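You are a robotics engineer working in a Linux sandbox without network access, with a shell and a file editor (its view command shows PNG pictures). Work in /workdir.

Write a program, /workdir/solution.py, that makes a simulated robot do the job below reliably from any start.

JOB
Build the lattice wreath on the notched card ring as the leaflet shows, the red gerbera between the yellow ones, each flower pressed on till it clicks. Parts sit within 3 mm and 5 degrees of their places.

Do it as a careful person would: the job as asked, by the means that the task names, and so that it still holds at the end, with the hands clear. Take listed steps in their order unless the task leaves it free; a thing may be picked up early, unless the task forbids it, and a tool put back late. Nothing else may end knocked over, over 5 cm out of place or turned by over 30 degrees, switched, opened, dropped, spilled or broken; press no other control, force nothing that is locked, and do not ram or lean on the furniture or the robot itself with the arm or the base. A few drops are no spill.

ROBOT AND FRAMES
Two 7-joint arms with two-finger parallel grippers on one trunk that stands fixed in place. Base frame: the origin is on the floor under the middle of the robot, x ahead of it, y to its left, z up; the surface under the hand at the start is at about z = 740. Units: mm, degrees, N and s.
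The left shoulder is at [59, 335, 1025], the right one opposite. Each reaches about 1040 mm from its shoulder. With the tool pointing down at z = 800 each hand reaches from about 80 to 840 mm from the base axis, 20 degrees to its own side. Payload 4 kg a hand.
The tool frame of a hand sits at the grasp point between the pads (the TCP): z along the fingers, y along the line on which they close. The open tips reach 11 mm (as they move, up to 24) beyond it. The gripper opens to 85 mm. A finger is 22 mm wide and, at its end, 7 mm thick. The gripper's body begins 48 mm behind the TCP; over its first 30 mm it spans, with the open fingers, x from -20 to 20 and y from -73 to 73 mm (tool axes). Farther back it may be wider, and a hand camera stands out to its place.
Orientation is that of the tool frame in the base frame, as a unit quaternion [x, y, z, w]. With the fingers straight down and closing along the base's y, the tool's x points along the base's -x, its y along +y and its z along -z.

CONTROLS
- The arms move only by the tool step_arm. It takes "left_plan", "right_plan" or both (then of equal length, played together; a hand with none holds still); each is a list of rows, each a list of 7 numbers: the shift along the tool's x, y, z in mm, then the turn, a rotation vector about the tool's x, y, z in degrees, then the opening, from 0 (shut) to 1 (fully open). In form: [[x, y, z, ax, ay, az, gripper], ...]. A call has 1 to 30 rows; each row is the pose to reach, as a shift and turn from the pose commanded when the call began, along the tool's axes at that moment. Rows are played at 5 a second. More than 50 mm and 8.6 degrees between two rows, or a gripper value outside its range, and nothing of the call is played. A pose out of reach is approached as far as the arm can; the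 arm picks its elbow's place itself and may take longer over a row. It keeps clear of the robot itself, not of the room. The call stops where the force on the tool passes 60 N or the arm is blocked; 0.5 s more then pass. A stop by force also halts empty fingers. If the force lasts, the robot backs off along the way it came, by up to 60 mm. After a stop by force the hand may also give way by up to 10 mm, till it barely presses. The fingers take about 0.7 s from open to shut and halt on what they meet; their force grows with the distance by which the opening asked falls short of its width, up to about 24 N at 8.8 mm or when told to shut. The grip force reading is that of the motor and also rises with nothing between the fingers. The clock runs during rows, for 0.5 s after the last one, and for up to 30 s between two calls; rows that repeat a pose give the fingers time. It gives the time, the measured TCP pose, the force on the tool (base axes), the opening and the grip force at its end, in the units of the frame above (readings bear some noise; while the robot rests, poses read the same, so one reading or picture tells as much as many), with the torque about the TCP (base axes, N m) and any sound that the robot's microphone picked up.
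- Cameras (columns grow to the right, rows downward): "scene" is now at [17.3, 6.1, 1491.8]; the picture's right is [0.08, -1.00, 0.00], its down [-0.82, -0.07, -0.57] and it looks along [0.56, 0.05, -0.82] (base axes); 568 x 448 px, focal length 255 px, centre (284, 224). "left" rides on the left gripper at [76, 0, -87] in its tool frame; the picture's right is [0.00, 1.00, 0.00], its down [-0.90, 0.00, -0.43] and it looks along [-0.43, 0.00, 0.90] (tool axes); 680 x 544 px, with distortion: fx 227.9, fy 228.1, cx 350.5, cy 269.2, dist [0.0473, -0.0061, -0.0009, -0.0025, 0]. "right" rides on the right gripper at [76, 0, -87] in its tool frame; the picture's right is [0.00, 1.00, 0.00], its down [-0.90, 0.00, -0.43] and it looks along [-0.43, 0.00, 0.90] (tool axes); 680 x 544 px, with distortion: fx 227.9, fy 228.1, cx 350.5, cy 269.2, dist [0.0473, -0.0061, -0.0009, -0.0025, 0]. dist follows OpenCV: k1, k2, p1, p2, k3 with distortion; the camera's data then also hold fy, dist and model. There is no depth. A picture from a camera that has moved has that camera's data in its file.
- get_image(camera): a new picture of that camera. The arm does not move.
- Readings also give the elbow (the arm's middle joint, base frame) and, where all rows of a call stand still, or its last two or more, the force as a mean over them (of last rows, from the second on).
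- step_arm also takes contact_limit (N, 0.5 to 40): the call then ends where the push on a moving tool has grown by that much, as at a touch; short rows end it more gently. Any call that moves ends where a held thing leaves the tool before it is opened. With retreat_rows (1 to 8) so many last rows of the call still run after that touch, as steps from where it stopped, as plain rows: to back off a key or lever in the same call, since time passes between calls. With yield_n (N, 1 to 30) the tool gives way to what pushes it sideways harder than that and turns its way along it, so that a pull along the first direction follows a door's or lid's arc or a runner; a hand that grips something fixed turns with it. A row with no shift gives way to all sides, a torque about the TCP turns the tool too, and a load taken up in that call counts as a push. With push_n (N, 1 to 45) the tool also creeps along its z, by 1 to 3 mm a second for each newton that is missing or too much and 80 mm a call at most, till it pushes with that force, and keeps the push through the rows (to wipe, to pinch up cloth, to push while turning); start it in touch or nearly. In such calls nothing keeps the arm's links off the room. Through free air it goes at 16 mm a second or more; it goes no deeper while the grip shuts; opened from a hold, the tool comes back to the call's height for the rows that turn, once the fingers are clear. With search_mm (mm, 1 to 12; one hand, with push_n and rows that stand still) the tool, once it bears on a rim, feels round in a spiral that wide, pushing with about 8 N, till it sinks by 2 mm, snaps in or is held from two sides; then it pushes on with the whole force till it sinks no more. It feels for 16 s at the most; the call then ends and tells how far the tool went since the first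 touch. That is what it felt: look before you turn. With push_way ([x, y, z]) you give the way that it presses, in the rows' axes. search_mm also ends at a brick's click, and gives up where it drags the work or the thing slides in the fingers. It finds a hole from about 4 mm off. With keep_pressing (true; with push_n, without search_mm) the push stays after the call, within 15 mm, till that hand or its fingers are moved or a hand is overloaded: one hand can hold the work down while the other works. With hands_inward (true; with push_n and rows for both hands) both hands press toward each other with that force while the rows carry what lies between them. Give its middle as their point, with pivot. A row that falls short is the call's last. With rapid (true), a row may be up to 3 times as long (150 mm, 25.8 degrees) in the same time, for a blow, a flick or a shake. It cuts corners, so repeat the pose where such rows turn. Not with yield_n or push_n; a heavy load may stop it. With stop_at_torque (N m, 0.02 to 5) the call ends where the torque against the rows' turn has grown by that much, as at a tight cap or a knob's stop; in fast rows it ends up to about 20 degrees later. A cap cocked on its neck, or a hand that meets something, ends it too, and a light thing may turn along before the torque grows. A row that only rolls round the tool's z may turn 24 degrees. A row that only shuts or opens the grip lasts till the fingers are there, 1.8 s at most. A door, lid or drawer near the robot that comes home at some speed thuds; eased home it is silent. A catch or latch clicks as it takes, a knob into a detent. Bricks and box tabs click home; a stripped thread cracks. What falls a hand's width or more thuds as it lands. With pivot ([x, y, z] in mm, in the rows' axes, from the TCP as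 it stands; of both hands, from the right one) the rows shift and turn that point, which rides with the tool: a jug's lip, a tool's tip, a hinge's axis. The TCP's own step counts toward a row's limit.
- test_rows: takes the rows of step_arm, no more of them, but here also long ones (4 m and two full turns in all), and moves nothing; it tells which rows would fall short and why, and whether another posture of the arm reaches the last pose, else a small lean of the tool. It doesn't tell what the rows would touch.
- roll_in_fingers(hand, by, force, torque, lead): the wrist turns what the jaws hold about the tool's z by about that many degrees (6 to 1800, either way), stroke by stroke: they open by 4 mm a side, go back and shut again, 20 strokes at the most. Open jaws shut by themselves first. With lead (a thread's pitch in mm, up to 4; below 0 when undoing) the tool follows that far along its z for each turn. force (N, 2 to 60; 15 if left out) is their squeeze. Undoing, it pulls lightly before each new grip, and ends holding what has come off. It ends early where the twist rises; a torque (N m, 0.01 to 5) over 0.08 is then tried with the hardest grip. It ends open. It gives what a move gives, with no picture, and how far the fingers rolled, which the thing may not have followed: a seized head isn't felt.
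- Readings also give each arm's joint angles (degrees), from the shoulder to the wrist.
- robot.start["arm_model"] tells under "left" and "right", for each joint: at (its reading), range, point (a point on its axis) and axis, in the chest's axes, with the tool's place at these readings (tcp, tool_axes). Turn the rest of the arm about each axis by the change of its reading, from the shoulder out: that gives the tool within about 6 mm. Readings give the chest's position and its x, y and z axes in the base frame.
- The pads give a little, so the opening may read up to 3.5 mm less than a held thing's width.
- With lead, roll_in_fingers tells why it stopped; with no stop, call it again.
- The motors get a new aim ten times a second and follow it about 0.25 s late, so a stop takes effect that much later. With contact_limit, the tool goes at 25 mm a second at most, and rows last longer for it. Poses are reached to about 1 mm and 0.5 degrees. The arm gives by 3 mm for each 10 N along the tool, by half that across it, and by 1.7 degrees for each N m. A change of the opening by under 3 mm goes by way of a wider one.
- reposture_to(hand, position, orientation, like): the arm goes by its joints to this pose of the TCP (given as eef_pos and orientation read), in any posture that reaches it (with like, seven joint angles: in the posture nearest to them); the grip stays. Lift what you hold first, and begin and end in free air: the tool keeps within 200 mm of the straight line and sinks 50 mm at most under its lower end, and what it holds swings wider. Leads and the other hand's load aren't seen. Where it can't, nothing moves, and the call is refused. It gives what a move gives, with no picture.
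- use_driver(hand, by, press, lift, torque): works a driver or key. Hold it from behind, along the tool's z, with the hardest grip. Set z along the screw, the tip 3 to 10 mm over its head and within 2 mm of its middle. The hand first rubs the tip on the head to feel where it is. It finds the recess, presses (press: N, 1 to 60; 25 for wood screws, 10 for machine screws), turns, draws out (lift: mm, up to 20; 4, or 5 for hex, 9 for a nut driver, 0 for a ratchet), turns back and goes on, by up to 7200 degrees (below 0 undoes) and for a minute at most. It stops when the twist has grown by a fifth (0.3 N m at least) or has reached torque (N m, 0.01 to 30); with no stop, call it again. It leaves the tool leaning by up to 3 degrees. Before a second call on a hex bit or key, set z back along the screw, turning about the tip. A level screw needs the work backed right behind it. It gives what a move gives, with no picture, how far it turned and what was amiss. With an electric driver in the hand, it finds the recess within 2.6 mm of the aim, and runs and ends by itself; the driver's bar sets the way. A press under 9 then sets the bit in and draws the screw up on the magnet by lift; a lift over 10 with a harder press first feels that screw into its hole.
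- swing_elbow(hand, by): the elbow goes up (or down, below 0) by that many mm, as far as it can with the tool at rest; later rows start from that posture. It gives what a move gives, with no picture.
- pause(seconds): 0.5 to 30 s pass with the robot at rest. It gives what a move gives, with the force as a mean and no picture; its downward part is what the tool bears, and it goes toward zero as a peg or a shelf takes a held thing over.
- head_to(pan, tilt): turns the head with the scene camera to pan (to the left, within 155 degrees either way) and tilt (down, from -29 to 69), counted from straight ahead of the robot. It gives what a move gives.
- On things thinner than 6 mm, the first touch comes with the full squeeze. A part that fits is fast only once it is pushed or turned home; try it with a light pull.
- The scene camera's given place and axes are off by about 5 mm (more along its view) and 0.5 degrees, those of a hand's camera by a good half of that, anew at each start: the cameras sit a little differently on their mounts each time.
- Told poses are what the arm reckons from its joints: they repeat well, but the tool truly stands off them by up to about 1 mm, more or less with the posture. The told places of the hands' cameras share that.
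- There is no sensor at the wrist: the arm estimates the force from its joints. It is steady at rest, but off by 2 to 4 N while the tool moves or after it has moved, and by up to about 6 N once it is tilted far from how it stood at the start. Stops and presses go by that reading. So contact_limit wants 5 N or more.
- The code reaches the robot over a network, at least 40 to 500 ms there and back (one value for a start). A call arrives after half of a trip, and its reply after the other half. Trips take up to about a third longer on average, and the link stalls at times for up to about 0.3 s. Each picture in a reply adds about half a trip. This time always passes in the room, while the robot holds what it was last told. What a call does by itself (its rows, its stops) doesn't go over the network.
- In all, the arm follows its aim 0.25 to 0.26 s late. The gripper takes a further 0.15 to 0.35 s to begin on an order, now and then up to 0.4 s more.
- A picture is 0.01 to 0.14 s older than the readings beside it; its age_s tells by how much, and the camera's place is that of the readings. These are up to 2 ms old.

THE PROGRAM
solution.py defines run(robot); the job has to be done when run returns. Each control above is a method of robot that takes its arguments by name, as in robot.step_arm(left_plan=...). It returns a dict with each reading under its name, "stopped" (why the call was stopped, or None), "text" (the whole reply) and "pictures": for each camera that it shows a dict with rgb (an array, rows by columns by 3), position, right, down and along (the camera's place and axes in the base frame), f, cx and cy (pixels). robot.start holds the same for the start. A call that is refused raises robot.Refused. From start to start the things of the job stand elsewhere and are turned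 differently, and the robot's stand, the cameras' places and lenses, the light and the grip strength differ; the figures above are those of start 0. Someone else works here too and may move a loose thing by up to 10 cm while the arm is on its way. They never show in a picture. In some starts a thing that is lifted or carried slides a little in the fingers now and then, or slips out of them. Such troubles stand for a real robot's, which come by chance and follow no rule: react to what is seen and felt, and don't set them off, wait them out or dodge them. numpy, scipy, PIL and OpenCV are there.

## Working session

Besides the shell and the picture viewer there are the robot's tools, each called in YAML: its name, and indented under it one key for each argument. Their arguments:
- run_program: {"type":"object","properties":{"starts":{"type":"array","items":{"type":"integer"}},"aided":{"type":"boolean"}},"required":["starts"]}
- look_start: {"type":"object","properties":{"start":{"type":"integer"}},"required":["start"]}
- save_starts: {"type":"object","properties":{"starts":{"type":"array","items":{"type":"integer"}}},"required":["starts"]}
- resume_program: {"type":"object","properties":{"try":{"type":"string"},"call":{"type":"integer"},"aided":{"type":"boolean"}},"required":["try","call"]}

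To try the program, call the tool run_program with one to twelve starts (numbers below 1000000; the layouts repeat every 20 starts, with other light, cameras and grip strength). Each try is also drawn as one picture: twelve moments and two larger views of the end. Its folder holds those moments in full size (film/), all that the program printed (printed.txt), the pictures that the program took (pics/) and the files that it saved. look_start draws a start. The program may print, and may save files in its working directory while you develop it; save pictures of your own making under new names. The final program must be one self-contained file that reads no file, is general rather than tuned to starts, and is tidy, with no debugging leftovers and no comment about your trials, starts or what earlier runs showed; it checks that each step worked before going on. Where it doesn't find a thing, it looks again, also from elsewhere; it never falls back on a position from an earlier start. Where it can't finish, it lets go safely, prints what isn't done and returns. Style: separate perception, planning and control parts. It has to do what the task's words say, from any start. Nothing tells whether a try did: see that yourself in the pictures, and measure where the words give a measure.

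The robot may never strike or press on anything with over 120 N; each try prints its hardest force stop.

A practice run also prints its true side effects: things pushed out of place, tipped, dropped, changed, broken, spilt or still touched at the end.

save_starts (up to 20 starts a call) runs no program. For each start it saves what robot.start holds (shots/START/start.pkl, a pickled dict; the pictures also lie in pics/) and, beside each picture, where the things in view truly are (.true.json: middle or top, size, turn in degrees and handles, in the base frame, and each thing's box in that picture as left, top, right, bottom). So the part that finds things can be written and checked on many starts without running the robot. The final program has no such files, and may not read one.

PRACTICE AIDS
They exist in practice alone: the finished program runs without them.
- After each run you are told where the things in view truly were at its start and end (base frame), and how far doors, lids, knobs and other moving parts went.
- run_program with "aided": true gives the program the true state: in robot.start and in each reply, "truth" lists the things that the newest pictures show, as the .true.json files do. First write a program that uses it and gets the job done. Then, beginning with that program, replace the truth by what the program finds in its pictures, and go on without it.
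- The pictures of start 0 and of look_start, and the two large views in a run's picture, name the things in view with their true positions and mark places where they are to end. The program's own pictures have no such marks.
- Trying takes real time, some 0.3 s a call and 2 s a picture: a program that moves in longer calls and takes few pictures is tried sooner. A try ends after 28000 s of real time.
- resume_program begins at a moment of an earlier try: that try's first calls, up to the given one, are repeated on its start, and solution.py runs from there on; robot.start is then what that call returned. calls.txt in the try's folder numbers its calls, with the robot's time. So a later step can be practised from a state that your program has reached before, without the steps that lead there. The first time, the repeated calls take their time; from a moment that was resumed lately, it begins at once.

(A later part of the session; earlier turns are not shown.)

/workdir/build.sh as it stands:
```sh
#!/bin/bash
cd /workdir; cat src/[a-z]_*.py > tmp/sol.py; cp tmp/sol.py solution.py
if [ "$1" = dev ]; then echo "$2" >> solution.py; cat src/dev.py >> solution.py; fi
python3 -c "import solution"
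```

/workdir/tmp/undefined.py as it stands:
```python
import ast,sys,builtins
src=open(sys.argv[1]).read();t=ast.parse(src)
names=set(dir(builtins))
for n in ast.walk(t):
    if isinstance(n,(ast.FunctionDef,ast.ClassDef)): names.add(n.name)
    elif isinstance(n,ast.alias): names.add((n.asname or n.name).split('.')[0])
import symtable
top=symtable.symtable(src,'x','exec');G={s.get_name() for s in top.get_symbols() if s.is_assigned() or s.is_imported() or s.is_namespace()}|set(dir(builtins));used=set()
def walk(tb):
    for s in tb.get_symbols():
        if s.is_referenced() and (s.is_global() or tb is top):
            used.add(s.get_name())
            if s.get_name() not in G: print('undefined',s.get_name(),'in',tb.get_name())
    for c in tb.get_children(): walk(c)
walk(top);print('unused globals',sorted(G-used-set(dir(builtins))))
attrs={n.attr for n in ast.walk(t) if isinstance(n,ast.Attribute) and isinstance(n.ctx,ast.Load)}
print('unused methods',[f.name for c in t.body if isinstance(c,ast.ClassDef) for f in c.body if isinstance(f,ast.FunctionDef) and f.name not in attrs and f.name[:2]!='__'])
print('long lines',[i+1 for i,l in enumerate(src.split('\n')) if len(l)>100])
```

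run_program:
  starts: [86,21,1007,130,1065,1057,1059,1066]
  aided: true

```text
start 86: the program ran to its end; ended at 760 s after 469 calls; force stops 0; side effects: none; picture: runs/035_start86/film.png
truly, at the start (base frame, mm): notched card ring middle [397.0, 0.0, 766.0], turned -90.0 degrees; long lattice stick middle [388.0, -193.0, 757.0], turned 0.0 degrees; long lattice stick middle [388.0, -220.0, 757.0], turned 0.0 degrees; long lattice stick middle [388.0, -247.0, 757.0], turned 0.0 degrees; short lattice stick middle [405.0, -538.0, 743.0], turned 11.0 degrees; short lattice stick middle [388.0, -382.0, 757.0], turned 0.0 degrees; long lattice stick middle [388.0, -274.0, 757.0], turned 0.0 degrees; long lattice stick middle [388.0, -301.0, 757.0], turned 0.0 degrees; long lattice stick middle [388.0, -328.0, 757.0], turned 0.0 degrees; short lattice stick middle [388.0, -409.0, 757.0], turned 0.0 degrees; short lattice stick middle [619.0, -387.0, 743.0], turned 83.0 degrees; bronze plait middle [401.0, 337.0, 747.0], turned -90.0 degrees; fern sprig middle [611.0, 197.0, 744.0], turned 98.0 degrees; fern sprig middle [697.0, -319.0, 744.0], turned 45.0 degrees; fern sprig middle [572.0, -209.0, 744.0], turned -40.0 degrees; fern sprig middle [599.0, -338.0, 744.0], turned -101.0 degrees
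truly, at the end (base frame, mm): notched card ring middle [392.0, 3.0, 766.0], turned -89.0 degrees; long lattice stick middle [430.0, 3.0, 748.0], turned 91.0 degrees; long lattice stick middle [393.0, 3.0, 748.0], turned 91.0 degrees; long lattice stick middle [354.0, 2.0, 748.0], turned 90.0 degrees; short lattice stick middle [392.0, 79.0, 755.0], turned -179.0 degrees; short lattice stick middle [317.0, 3.0, 748.0], turned 91.0 degrees; long lattice stick middle [392.0, 3.0, 755.0], turned -179.0 degrees; long lattice stick middle [393.0, -35.0, 755.0], turned 1.0 degrees; long lattice stick middle [392.0, 41.0, 755.0], turned 1.0 degrees; short lattice stick middle [394.0, -73.0, 755.0], turned 1.0 degrees; short lattice stick middle [468.0, 3.0, 748.0], turned 90.0 degrees; bronze plait middle [393.0, 3.0, 767.0], turned -89.0 degrees; fern sprig middle [367.0, -123.0, 778.0], turned 178.0 degrees; fern sprig middle [262.0, 16.0, 778.0], turned -106.0 degrees; fern sprig middle [519.0, 31.0, 778.0], turned 92.0 degrees; fern sprig middle [378.0, 132.0, 778.0], turned 17.0 degrees

start 21: the program ran to its end; ended at 791 s after 409 calls; force stops 0; side effects: none; picture: runs/035_start21/film.png
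truly, at the start (base frame, mm): notched card ring middle [447.0, -18.0, 766.0], turned -90.0 degrees; long lattice stick middle [429.0, -227.0, 757.0], turned -5.0 degrees; long lattice stick middle [426.0, -254.0, 757.0], turned -5.0 degrees; long lattice stick middle [424.0, -281.0, 757.0], turned -5.0 degrees; short lattice stick middle [414.0, -388.0, 757.0], turned -5.0 degrees; short lattice stick middle [411.0, -415.0, 757.0], turned -5.0 degrees; long lattice stick middle [421.0, -308.0, 757.0], turned -5.0 degrees; long lattice stick middle [419.0, -335.0, 757.0], turned -5.0 degrees; long lattice stick middle [416.0, -362.0, 757.0], turned -5.0 degrees; short lattice stick middle [702.0, -292.0, 743.0], turned -155.0 degrees; short lattice stick middle [624.0, -502.0, 743.0], turned 178.0 degrees; bronze plait middle [428.0, 344.0, 747.0], turned -88.0 degrees; fern sprig middle [651.0, 113.0, 744.0], turned -106.0 degrees; fern sprig middle [651.0, -38.0, 744.0], turned -71.0 degrees; fern sprig middle [720.0, -314.0, 744.0], turned 26.0 degrees; fern sprig middle [630.0, -435.0, 744.0], turned -14.0 degrees
truly, at the end (base frame, mm): notched card ring middle [442.0, -16.0, 766.0], turned -90.0 degrees; long lattice stick middle [442.0, -16.0, 748.0], turned 90.0 degrees; long lattice stick middle [480.0, -15.0, 748.0], turned 90.0 degrees; long lattice stick middle [404.0, -16.0, 748.0], turned 90.0 degrees; short lattice stick middle [366.0, -15.0, 748.0], turned 90.0 degrees; short lattice stick middle [442.0, -91.0, 755.0], turned 0.0 degrees; long lattice stick middle [441.0, -15.0, 755.0], turned 0.0 degrees; long lattice stick middle [442.0, -54.0, 755.0], turned 0.0 degrees; long lattice stick middle [441.0, 22.0, 755.0], turned 0.0 degrees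; short lattice stick middle [518.0, -16.0, 748.0], turned -90.0 degrees; short lattice stick middle [442.0, 60.0, 755.0], turned 180.0 degrees; bronze plait middle [442.0, -15.0, 767.0], turned -90.0 degrees; fern sprig middle [312.0, -3.0, 778.0], turned -106.0 degrees; fern sprig middle [414.0, -143.0, 778.0], turned 178.0 degrees; fern sprig middle [568.0, 11.0, 778.0], turned 92.0 degrees; fern sprig middle [428.0, 113.0, 778.0], turned 16.0 degrees

start 1007: the program ran to its end; ended at 829 s after 445 calls; force stops 0; side effects: none; picture: runs/035_start1007/film.png
truly, at the start (base frame, mm): notched card ring middle [397.0, -50.0, 766.0], turned -90.0 degrees; long lattice stick middle [370.0, -226.0, 757.0], turned 2.0 degrees; long lattice stick middle [371.0, -253.0, 757.0], turned 2.0 degrees; long lattice stick middle [371.0, -280.0, 757.0], turned 2.0 degrees; short lattice stick middle [375.0, -388.0, 757.0], turned 2.0 degrees; short lattice stick middle [376.0, -415.0, 757.0], turned 2.0 degrees; long lattice stick middle [372.0, -307.0, 757.0], turned 2.0 degrees; long lattice stick middle [373.0, -334.0, 757.0], turned 2.0 degrees; long lattice stick middle [374.0, -361.0, 757.0], turned 2.0 degrees; short lattice stick middle [687.0, -452.0, 743.0], turned -101.0 degrees; short lattice stick middle [462.0, -603.0, 743.0], turned 176.0 degrees; bronze plait middle [389.0, 308.0, 747.0], turned -90.0 degrees; fern sprig middle [622.0, 18.0, 744.0], turned 13.0 degrees; fern sprig middle [561.0, -345.0, 744.0], turned -87.0 degrees; fern sprig middle [652.0, -312.0, 744.0], turned -103.0 degrees; fern sprig middle [614.0, -487.0, 744.0], turned -16.0 degrees
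truly, at the end (base frame, mm): notched card ring middle [407.0, -51.0, 766.0], turned -90.0 degrees; long lattice stick middle [407.0, -52.0, 748.0], turned 90.0 degrees; long lattice stick middle [445.0, -51.0, 748.0], turned 90.0 degrees; long lattice stick middle [369.0, -52.0, 748.0], turned 90.0 degrees; short lattice stick middle [483.0, -51.0, 748.0], turned 90.0 degrees; short lattice stick middle [331.0, -52.0, 748.0], turned 90.0 degrees; long lattice stick middle [408.0, -51.0, 755.0], turned 0.0 degrees; long lattice stick middle [408.0, -89.0, 755.0], turned 0.0 degrees; long lattice stick middle [407.0, -13.0, 755.0], turned 0.0 degrees; short lattice stick middle [408.0, -127.0, 755.0], turned -180.0 degrees; short lattice stick middle [406.0, 24.0, 755.0], turned -180.0 degrees; bronze plait middle [408.0, -51.0, 767.0], turned -90.0 degrees; fern sprig middle [534.0, -23.0, 778.0], turned 92.0 degrees; fern sprig middle [393.0, 79.0, 778.0], turned 17.0 degrees; fern sprig middle [278.0, -39.0, 778.0], turned -106.0 degrees; fern sprig middle [381.0, -179.0, 778.0], turned 179.0 degrees

start 130: the program ran to its end; ended at 623 s after 408 calls; force stops 0; side effects: none; picture: runs/035_start130/film.png
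truly, at the start (base frame, mm): notched card ring middle [442.0, 8.0, 766.0], turned -90.0 degrees; long lattice stick middle [420.0, -176.0, 757.0], turned 2.0 degrees; long lattice stick middle [421.0, -203.0, 757.0], turned 2.0 degrees; long lattice stick middle [422.0, -230.0, 757.0], turned 2.0 degrees; short lattice stick middle [426.0, -338.0, 757.0], turned 2.0 degrees; short lattice stick middle [426.0, -365.0, 757.0], turned 2.0 degrees; long lattice stick middle [423.0, -257.0, 757.0], turned 2.0 degrees; long lattice stick middle [424.0, -284.0, 757.0], turned 2.0 degrees; long lattice stick middle [425.0, -311.0, 757.0], turned 2.0 degrees; short lattice stick middle [427.0, -392.0, 757.0], turned 2.0 degrees; short lattice stick middle [695.0, -334.0, 746.0], turned -109.0 degrees; bronze plait middle [443.0, 389.0, 747.0], turned -86.0 degrees; fern sprig middle [678.0, 151.0, 744.0], turned -112.0 degrees; fern sprig middle [642.0, 16.0, 744.0], turned -104.0 degrees; fern sprig middle [697.0, -193.0, 744.0], turned 170.0 degrees; fern sprig middle [659.0, -419.0, 744.0], turned -173.0 degrees
truly, at the end (base frame, mm): notched card ring middle [441.0, 5.0, 766.0], turned -89.0 degrees; long lattice stick middle [441.0, 5.0, 748.0], turned 91.0 degrees; long lattice stick middle [479.0, 6.0, 748.0], turned 91.0 degrees; long lattice stick middle [403.0, 5.0, 748.0], turned 91.0 degrees; short lattice stick middle [517.0, 6.0, 748.0], turned 91.0 degrees; short lattice stick middle [365.0, 4.0, 748.0], turned 91.0 degrees; long lattice stick middle [442.0, 5.0, 755.0], turned 1.0 degrees; long lattice stick middle [442.0, -33.0, 755.0], turned 1.0 degrees; long lattice stick middle [441.0, 43.0, 755.0], turned 1.0 degrees; short lattice stick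 middle [442.0, -71.0, 755.0], turned 1.0 degrees; short lattice stick middle [440.0, 81.0, 755.0], turned 1.0 degrees; bronze plait middle [442.0, 6.0, 767.0], turned -89.0 degrees; fern sprig middle [427.0, 134.0, 778.0], turned 17.0 degrees; fern sprig middle [416.0, -122.0, 778.0], turned 179.0 degrees; fern sprig middle [569.0, 34.0, 778.0], turned 91.0 degrees; fern sprig middle [313.0, 17.0, 778.0], turned -105.0 degrees

start 1065: the program ran to its end; ended at 793 s after 455 calls; force stops 0; side effects: none; picture: runs/035_start1065/film.png
truly, at the start (base frame, mm): notched card ring middle [434.0, 19.0, 766.0], turned -92.0 degrees; long lattice stick middle [441.0, -176.0, 757.0], turned -8.0 degrees; long lattice stick middle [437.0, -202.0, 757.0], turned -8.0 degrees; long lattice stick middle [433.0, -229.0, 757.0], turned -8.0 degrees; short lattice stick middle [419.0, -336.0, 757.0], turned -8.0 degrees; short lattice stick middle [415.0, -363.0, 757.0], turned -8.0 degrees; long lattice stick middle [430.0, -256.0, 757.0], turned -8.0 degrees; long lattice stick middle [426.0, -283.0, 757.0], turned -8.0 degrees; long lattice stick middle [423.0, -309.0, 757.0], turned -8.0 degrees; short lattice stick middle [649.0, -355.0, 747.0], turned 99.0 degrees; short lattice stick middle [384.0, -485.0, 746.0], turned 38.0 degrees; bronze plait middle [460.0, 378.0, 747.0], turned -91.0 degrees; fern sprig middle [653.0, 189.0, 744.0], turned -95.0 degrees; fern sprig middle [630.0, 8.0, 744.0], turned -84.0 degrees; fern sprig middle [735.0, -264.0, 744.0], turned -77.0 degrees; fern sprig middle [636.0, -343.0, 744.0], turned 177.0 degrees
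truly, at the end (base frame, mm): notched card ring middle [432.0, 25.0, 766.0], turned -89.0 degrees; long lattice stick middle [432.0, 25.0, 748.0], turned 91.0 degrees; long lattice stick middle [470.0, 26.0, 748.0], turned 91.0 degrees; long lattice stick middle [394.0, 25.0, 748.0], turned 91.0 degrees; short lattice stick middle [508.0, 27.0, 748.0], turned 91.0 degrees; short lattice stick middle [356.0, 24.0, 748.0], turned 91.0 degrees; long lattice stick middle [431.0, 25.0, 755.0], turned 1.0 degrees; long lattice stick middle [432.0, -13.0, 755.0], turned 1.0 degrees; long lattice stick middle [431.0, 63.0, 755.0], turned 1.0 degrees; short lattice stick middle [433.0, -51.0, 755.0], turned -179.0 degrees; short lattice stick middle [430.0, 101.0, 755.0], turned -179.0 degrees; bronze plait middle [432.0, 24.0, 767.0], turned -89.0 degrees; fern sprig middle [408.0, -102.0, 778.0], turned 178.0 degrees; fern sprig middle [557.0, 55.0, 778.0], turned 94.0 degrees; fern sprig middle [415.0, 154.0, 778.0], turned 18.0 degrees; fern sprig middle [302.0, 35.0, 778.0], turned -105.0 degrees

start 1057: the program ran to its end; ended at 728 s after 414 calls; force stops 0; side effects: none; picture: runs/035_start1057/film.png
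truly, at the start (base frame, mm): notched card ring middle [497.0, 50.0, 766.0], turned -90.0 degrees; long lattice stick middle [488.0, -143.0, 757.0], turned 0.0 degrees; long lattice stick middle [488.0, -170.0, 757.0], turned 0.0 degrees; long lattice stick middle [488.0, -197.0, 757.0], turned 0.0 degrees; short lattice stick middle [569.0, -491.0, 743.0], turned -17.0 degrees; short lattice stick middle [488.0, -332.0, 757.0], turned 0.0 degrees; long lattice stick middle [488.0, -224.0, 757.0], turned 0.0 degrees; long lattice stick middle [488.0, -251.0, 757.0], turned 0.0 degrees; long lattice stick middle [488.0, -278.0, 757.0], turned 0.0 degrees; short lattice stick middle [737.0, -357.0, 746.0], turned -76.0 degrees; short lattice stick middle [488.0, -386.0, 757.0], turned 0.0 degrees; bronze plait middle [497.0, 375.0, 747.0], turned -90.0 degrees; fern sprig middle [729.0, 143.0, 744.0], turned -104.0 degrees; fern sprig middle [731.0, -98.0, 744.0], turned -44.0 degrees; fern sprig middle [732.0, -260.0, 744.0], turned -89.0 degrees; fern sprig middle [651.0, -273.0, 744.0], turned -83.0 degrees
truly, at the end (base frame, mm): notched card ring middle [497.0, 44.0, 766.0], turned -89.0 degrees; long lattice stick middle [497.0, 44.0, 748.0], turned 91.0 degrees; long lattice stick middle [535.0, 45.0, 748.0], turned -89.0 degrees; long lattice stick middle [459.0, 44.0, 748.0], turned 91.0 degrees; short lattice stick middle [495.0, 120.0, 755.0], turned 1.0 degrees; short lattice stick middle [573.0, 46.0, 748.0], turned -89.0 degrees; long lattice stick middle [497.0, 44.0, 755.0], turned 1.0 degrees; long lattice stick middle [498.0, 6.0, 755.0], turned 1.0 degrees; long lattice stick middle [496.0, 82.0, 755.0], turned 1.0 degrees; short lattice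 stick middle [499.0, -32.0, 755.0], turned -179.0 degrees; short lattice stick middle [421.0, 43.0, 748.0], turned 91.0 degrees; bronze plait middle [497.0, 43.0, 767.0], turned -89.0 degrees; fern sprig middle [368.0, 56.0, 778.0], turned -106.0 degrees; fern sprig middle [481.0, 173.0, 778.0], turned 17.0 degrees; fern sprig middle [472.0, -83.0, 778.0], turned 179.0 degrees; fern sprig middle [622.0, 74.0, 778.0], turned 94.0 degrees

start 1059: the program ran to its end; ended at 718 s after 433 calls; force stops 0; side effects: none; picture: runs/035_start1059/film.png
truly, at the start (base frame, mm): notched card ring middle [447.0, -50.0, 766.0], turned -90.0 degrees; long lattice stick middle [424.0, -233.0, 757.0], turned -4.0 degrees; long lattice stick middle [422.0, -260.0, 757.0], turned -4.0 degrees; long lattice stick middle [420.0, -287.0, 757.0], turned -4.0 degrees; short lattice stick middle [393.0, -598.0, 743.0], turned 11.0 degrees; short lattice stick middle [708.0, -404.0, 747.0], turned -49.0 degrees; long lattice stick middle [418.0, -314.0, 757.0], turned -4.0 degrees; long lattice stick middle [417.0, -341.0, 757.0], turned -4.0 degrees; long lattice stick middle [415.0, -368.0, 757.0], turned -4.0 degrees; short lattice stick middle [409.0, -449.0, 757.0], turned -4.0 degrees; short lattice stick middle [407.0, -476.0, 757.0], turned -4.0 degrees; bronze plait middle [434.0, 281.0, 747.0], turned -88.0 degrees; fern sprig middle [649.0, 283.0, 744.0], turned 57.0 degrees; fern sprig middle [674.0, -127.0, 744.0], turned -128.0 degrees; fern sprig middle [589.0, -268.0, 744.0], turned -69.0 degrees; fern sprig middle [727.0, -373.0, 744.0], turned 33.0 degrees
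truly, at the end (base frame, mm): notched card ring middle [452.0, -56.0, 766.0], turned -90.0 degrees; long lattice stick middle [452.0, -55.0, 748.0], turned 90.0 degrees; long lattice stick middle [490.0, -55.0, 748.0], turned 90.0 degrees; long lattice stick middle [414.0, -55.0, 748.0], turned 90.0 degrees; short lattice stick middle [452.0, -131.0, 755.0], turned 0.0 degrees; short lattice stick middle [528.0, -56.0, 748.0], turned -90.0 degrees; long lattice stick middle [452.0, -56.0, 755.0], turned 0.0 degrees; long lattice stick middle [452.0, -94.0, 755.0], turned 0.0 degrees; long lattice stick middle [452.0, -18.0, 755.0], turned 0.0 degrees; short lattice stick middle [453.0, 20.0, 755.0], turned 0.0 degrees; short lattice stick middle [375.0, -56.0, 748.0], turned 90.0 degrees; bronze plait middle [452.0, -56.0, 767.0], turned -90.0 degrees; fern sprig middle [323.0, -42.0, 778.0], turned -106.0 degrees; fern sprig middle [578.0, -29.0, 778.0], turned 92.0 degrees; fern sprig middle [439.0, 73.0, 778.0], turned 16.0 degrees; fern sprig middle [424.0, -183.0, 778.0], turned 178.0 degrees

start 1066: the program ran to its end; ended at 757 s after 423 calls; force stops 0; side effects: none; picture: runs/035_start1066/film.png
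truly, at the start (base frame, mm): notched card ring middle [397.0, 0.0, 766.0], turned -90.0 degrees; long lattice stick middle [388.0, -194.0, 757.0], turned 0.0 degrees; long lattice stick middle [388.0, -220.0, 757.0], turned 0.0 degrees; long lattice stick middle [388.0, -247.0, 757.0], turned 0.0 degrees; short lattice stick middle [405.0, -539.0, 743.0], turned 11.0 degrees; short lattice stick middle [388.0, -382.0, 757.0], turned 0.0 degrees; long lattice stick middle [388.0, -274.0, 757.0], turned 0.0 degrees; long lattice stick middle [388.0, -301.0, 757.0], turned 0.0 degrees; long lattice stick middle [388.0, -328.0, 757.0], turned 0.0 degrees; short lattice stick middle [388.0, -409.0, 757.0], turned 0.0 degrees; short lattice stick middle [619.0, -387.0, 743.0], turned 83.0 degrees; bronze plait middle [401.0, 337.0, 747.0], turned -90.0 degrees; fern sprig middle [611.0, 196.0, 744.0], turned 98.0 degrees; fern sprig middle [697.0, -319.0, 744.0], turned 45.0 degrees; fern sprig middle [571.0, -209.0, 744.0], turned -40.0 degrees; fern sprig middle [599.0, -338.0, 744.0], turned -101.0 degrees
truly, at the end (base frame, mm): notched card ring middle [388.0, 1.0, 766.0], turned -89.0 degrees; long lattice stick middle [388.0, 1.0, 748.0], turned 91.0 degrees; long lattice stick middle [426.0, 2.0, 748.0], turned 91.0 degrees; long lattice stick middle [350.0, 0.0, 748.0], turned 91.0 degrees; short lattice stick middle [386.0, 77.0, 755.0], turned -179.0 degrees; short lattice stick middle [312.0, 0.0, 748.0], turned 91.0 degrees; long lattice stick middle [387.0, 1.0, 755.0], turned -179.0 degrees; long lattice stick middle [388.0, -37.0, 755.0], turned 1.0 degrees; long lattice stick middle [387.0, 39.0, 755.0], turned 1.0 degrees; short lattice stick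 middle [389.0, -75.0, 755.0], turned 1.0 degrees; short lattice stick middle [464.0, 2.0, 748.0], turned 91.0 degrees; bronze plait middle [387.0, 1.0, 767.0], turned -89.0 degrees; fern sprig middle [514.0, 31.0, 778.0], turned 93.0 degrees; fern sprig middle [258.0, 12.0, 778.0], turned -105.0 degrees; fern sprig middle [372.0, 131.0, 778.0], turned 17.0 degrees; fern sprig middle [364.0, -126.0, 778.0], turned 179.0 degrees
```

```bash
cd /workdir/tmp; sed -i 's/for l in L\[-4:\]/for l in L[-1:]/' chk.py; python3 chk.py 035 | cut -c1-260; grep -h "leaf off" ../runs/035_*/printed.txt | awk '{print $6}' | sort -n | head -5 | tr '\n' ' '
```

```text
21 built stick 1.5/0 plait 1.0/0 fern 1.2/0 snaps 5 nudges 0 | a fern: it slipped out of the fingers; a fern: it slipped out of the fingers
86 built stick 1.7/1 plait 1.0/0 fern 2.0/1 snaps 5 nudges 1 | a long stick: something is in the way of t; a long stick: it isn't where it was seen; a short stick: something is in the way of 
130 built stick 1.1/0 plait 1.4/0 fern 1.8/2 snaps 5 nudges 1 | a yellow flower: the fingers closed to 0 m
1007 built stick 1.5/0 plait 1.0/0 fern 1.6/1 snaps 5 nudges 1 | the plait: something is in the way of the ; a fern: it slipped out of the fingers
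1057 built stick 0.8/0 plait 1.0/0 fern 1.8/1 snaps 5 nudges 0 | a fern: it slipped out of the fingers
1059 built stick 1.1/0 plait 0.0/0 fern 1.2/0 snaps 5 nudges 0 | a fern: the fingers closed to 0 mm, not 16; a fern: it slipped out of the fingers
1065 built stick 1.1/0 plait 1.0/0 fern 1.8/1 snaps 5 nudges 1 | a fern: it slipped out of the fingers; a fern: the fingers closed to 0 mm, not 16
1066 built stick 1.1/0 plait 1.0/0 fern 1.3/0 snaps 5 nudges 0 | 
0.65 0.66 0.67 0.67 0.67 
```

```bash
cd /workdir; grep -B5 -A3 "Trouble" runs/035_start86/printed.txt | cut -c1-270 | sed 's/the force on the tool changed by as much as was asked; the commanded pose now lies on the row.s line, as far along as the tool got//'; grep -B4 -A3 "Trouble with the plait" runs/035_start1007/printed.txt | cut -c1-270| sed 's/the force on the tool changed by as much as was asked; the commanded pose now lies on the row.s line, as far along as the tool got//'; grep mount runs/035_start86/printed.txt
```

```text
  #58 lower fern in hand [-0.34 -0.01 25.98] w 16.0 off aim [0.43 0.2  0.21] yaw 89.8 tilt 0.1 tw 108 q7 58.6 true-est [-0.1   0.47 -0.81] yaw 90.0 tilt 0
  #59 release fern in hand [-0.34 -0.01 25.98] w 16.0 off aim [ 0.15  0.22 -0.1 ] yaw 89.8 tilt 0.2 tw 108 q7 57.9 true-est [0.3  0.53 0.22] yaw 90.0 tilt 0
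  #66 seen left long [ 388.4  -219.46  758.29] yaw -0.2 tilt 0.2 L 262.4 true-est [-0.4  -0.54 -1.29] yaw 0.0 tilt 0
  #66 grasp cost 72 hold 25 tips [ 344.4  -219.33  752.67] lean [ 0. -0.  0.] yaw -0 
  #68 step_arm stopped in row 8 (left hand):  None [([344.8, -219.5, 783.1], 17.6)]
Trouble with a long stick: something is in the way of the fingers
  #75 seen right long [ 392.51 -219.81  756.95] yaw -0.3 tilt 0.7 L 255.0 true-est [-4.51 -0.19  0.05] yaw 0.0 tilt 0
  #75 grasp cost 90 hold 0 tips [ 448.51 -220.13  752.09] lean [ 0. -0.  0.] yaw 180 
  #79 picked long in hand [-56.45   0.    20.15] w 6.8 off aim [ 0.56 -0.01  0.64] yaw -0.2 tilt 0.7 tw 197 q7 -30.1 true-est [-4.72 -0.21 -0.05] yaw 0.0 tilt 0
  #82 lower long in hand [-61.18   0.    20.21] w 6.8 off aim [ 0.05  0.06 -0.08] yaw 90.1 tilt 0.2 tw 140 q7 12.0 true-est [-0.24  0.8   0.73] yaw 90.0 tilt 1
  #83 release long in hand [-61.18   0.    20.21] w 6.8 off aim [-0.24  0.17 -0.1 ] yaw 90.1 tilt 0.2 tw 140 q7 11.2 true-est [0.06 0.7  0.53] yaw 90.0 tilt 0
  #87 swing {'hand': 'right', 'by': 150} [30.8, 25.3, -26.0, 120.4, 18.2, 37.8, 21.0] 141
#88 t=159.9 done a long stick; ring [397.12  -0.01] -0.05 true-est [-0.12  0.01  0.  ] yaw -90.0 tilt 0
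Trouble with a long stick: it isn't where it was seen
  #101 seen left long [ 388.83 -194.31  759.04] yaw 1.4 tilt 0.3 L 260.3 true-est [ 2.17 -0.69  0.96] yaw 2.0 tilt 2
  #101 grasp cost 26 hold 0 tips [ 332.85 -195.69  753.86] lean [ 0. -0.  0.] yaw 1 
  #105 picked long in hand [-56.34  -0.    19.25] w 6.8 off aim [-0.32  0.06  0.16] yaw -178.9 tilt 0.3 tw 64 q7 98.3 true-est [ 2.27  0.43 -1.04] yaw 1.0 tilt 1
--
  #125 release long in hand [-55.85   0.    18.98] w 6.8 off aim [ 0.48  0.07 -0.06] yaw -90.3 tilt 0.0 tw 142 q7 31.2 true-est [-0.62 -0.5   0.35] yaw 90.0 tilt 0
#129 t=225.9 done a long stick; ring [395.56   0.78] -0.34 true-est [ 0.44 -0.78  0.  ] yaw -90.0 tilt 0
  #134 seen right short [ 619.29 -386.71  744.83] yaw 83.4 tilt 0.3 L 225.4 true-est [-0.29 -0.29 -1.83] yaw 83.0 tilt 45
  #134 grasp cost 13 hold 0 tips [ 616.99 -406.58  740.3 ] lean [ 0. -0.  0.] yaw 83 
  #137 step_arm stopped in row 8 (right hand):  None [([617.4, -406.7, 770.9], 17.9)]
Trouble with a short stick: something is in the way of the fingers
  #144 seen right short [ 635.86 -356.12  746.01] yaw 83.4 tilt 0.3 L 215.8 true-est [ 0.14 -4.88 -3.01] yaw 83.0 tilt 45
  #144 grasp cost 18 hold 0 tips [ 633.57 -375.99  740.42] lean [ 0. -0.  0.] yaw 83 
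  #149 picked short in hand [-19.88  -0.    19.23] w 6.8 off aim [ 0.01 -0.39  0.2 ] yaw -96.6 tilt 0.2 tw 273 q7 -71.2 true-est [ 0.07 -4.27 -2.69] yaw 83.0 tilt 45
#225 t=424.7 done a short stick; ring [402.68 -50.3 ] -0.02 true-est [-1.68  0.3   0.  ] yaw -90.0 tilt 0
  #232 plait [390.04 308.17 740.  ] yaw 0.2 tilt 0.0 true-est [-1.04 -0.17  0.  ] yaw -90.0 tilt 0 off seat 359.6
  #232 grasp cost 57 hold 0 tips [510.01 358.24 742.  ] lean [ 0. -0.  0.] yaw 113 
  #234 step_arm stopped in row 8 (left hand):  None [([510.0, 358.0, 774.7], 50.6)]
Trouble with the plait: something is in the way of the fingers
  #240 plait [395.92 278.58 740.  ] yaw -0.2 tilt 0.0 true-est [-0.92 -0.58  0.  ] yaw -90.0 tilt 0 off seat 329.9
  #240 grasp cost 50 hold 0 tips [524.86 295.14 742.  ] lean [ 0. -0.  0.] yaw 97 
  #244 picked plait in hand [  0.57 129.85  25.46] w 33.3 off aim [0.17 0.18 0.07] yaw -0.2 tilt 0.1 tw 102 q7 76.9 true-est [ 1.65 -3.76  0.37] yaw -89.0 tilt 0
  #22 mount left [ 0.32  1.48 -2.27 -0.17 -0.07 -0.09] he 0.02
  #39 mount right [-0.46 -1.89 -2.63  0.11  0.05 -0.06] he 0.02
```

```bash
cd /workdir; ./build.sh; python3 tmp/undefined.py tmp/sol.py; cp solution.py tmp/solution_036.py; rm -rf src_031; cp -r src src_036; wc -l solution.py; grep -n -i "truth\|open(\|pickle\|debug\|trial\|todo\|earlier run\|start [0-9]\|sleep" solution.py; grep -n "print(" solution.py
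```

```text
unused globals ['Slot', 'run']
unused methods []
long lines []
2668 solution.py
365:    def footprint(self, height, scale):
521:    grid = view.footprint(RING_HEIGHT - 4, 0.33)
549:    grid = view.footprint(0, 0.2)
818:    grid = view.footprint(10, 0.8)
993:    grid = view.footprint(5, 0.4)
1197:    grid = view.footprint(PETAL_HEIGHT, 0.6)
1318:    grid = view.footprint(PLAIT_HEIGHT, 0.25)
1840:    grid = view.footprint(0, 0.25)
2168:                print(f"Trouble with {what}: {trouble}")
2216:                    print(f"Trouble getting the {arm.hand} hand ready: {trouble}")
2225:                print(f"Trouble taking the {hand} hand away: {trouble}")
2664:        print("The wreath is built.")
2666:        print(f"Stopped: {reason}. Not done: {job.left_to_do()}.")
```

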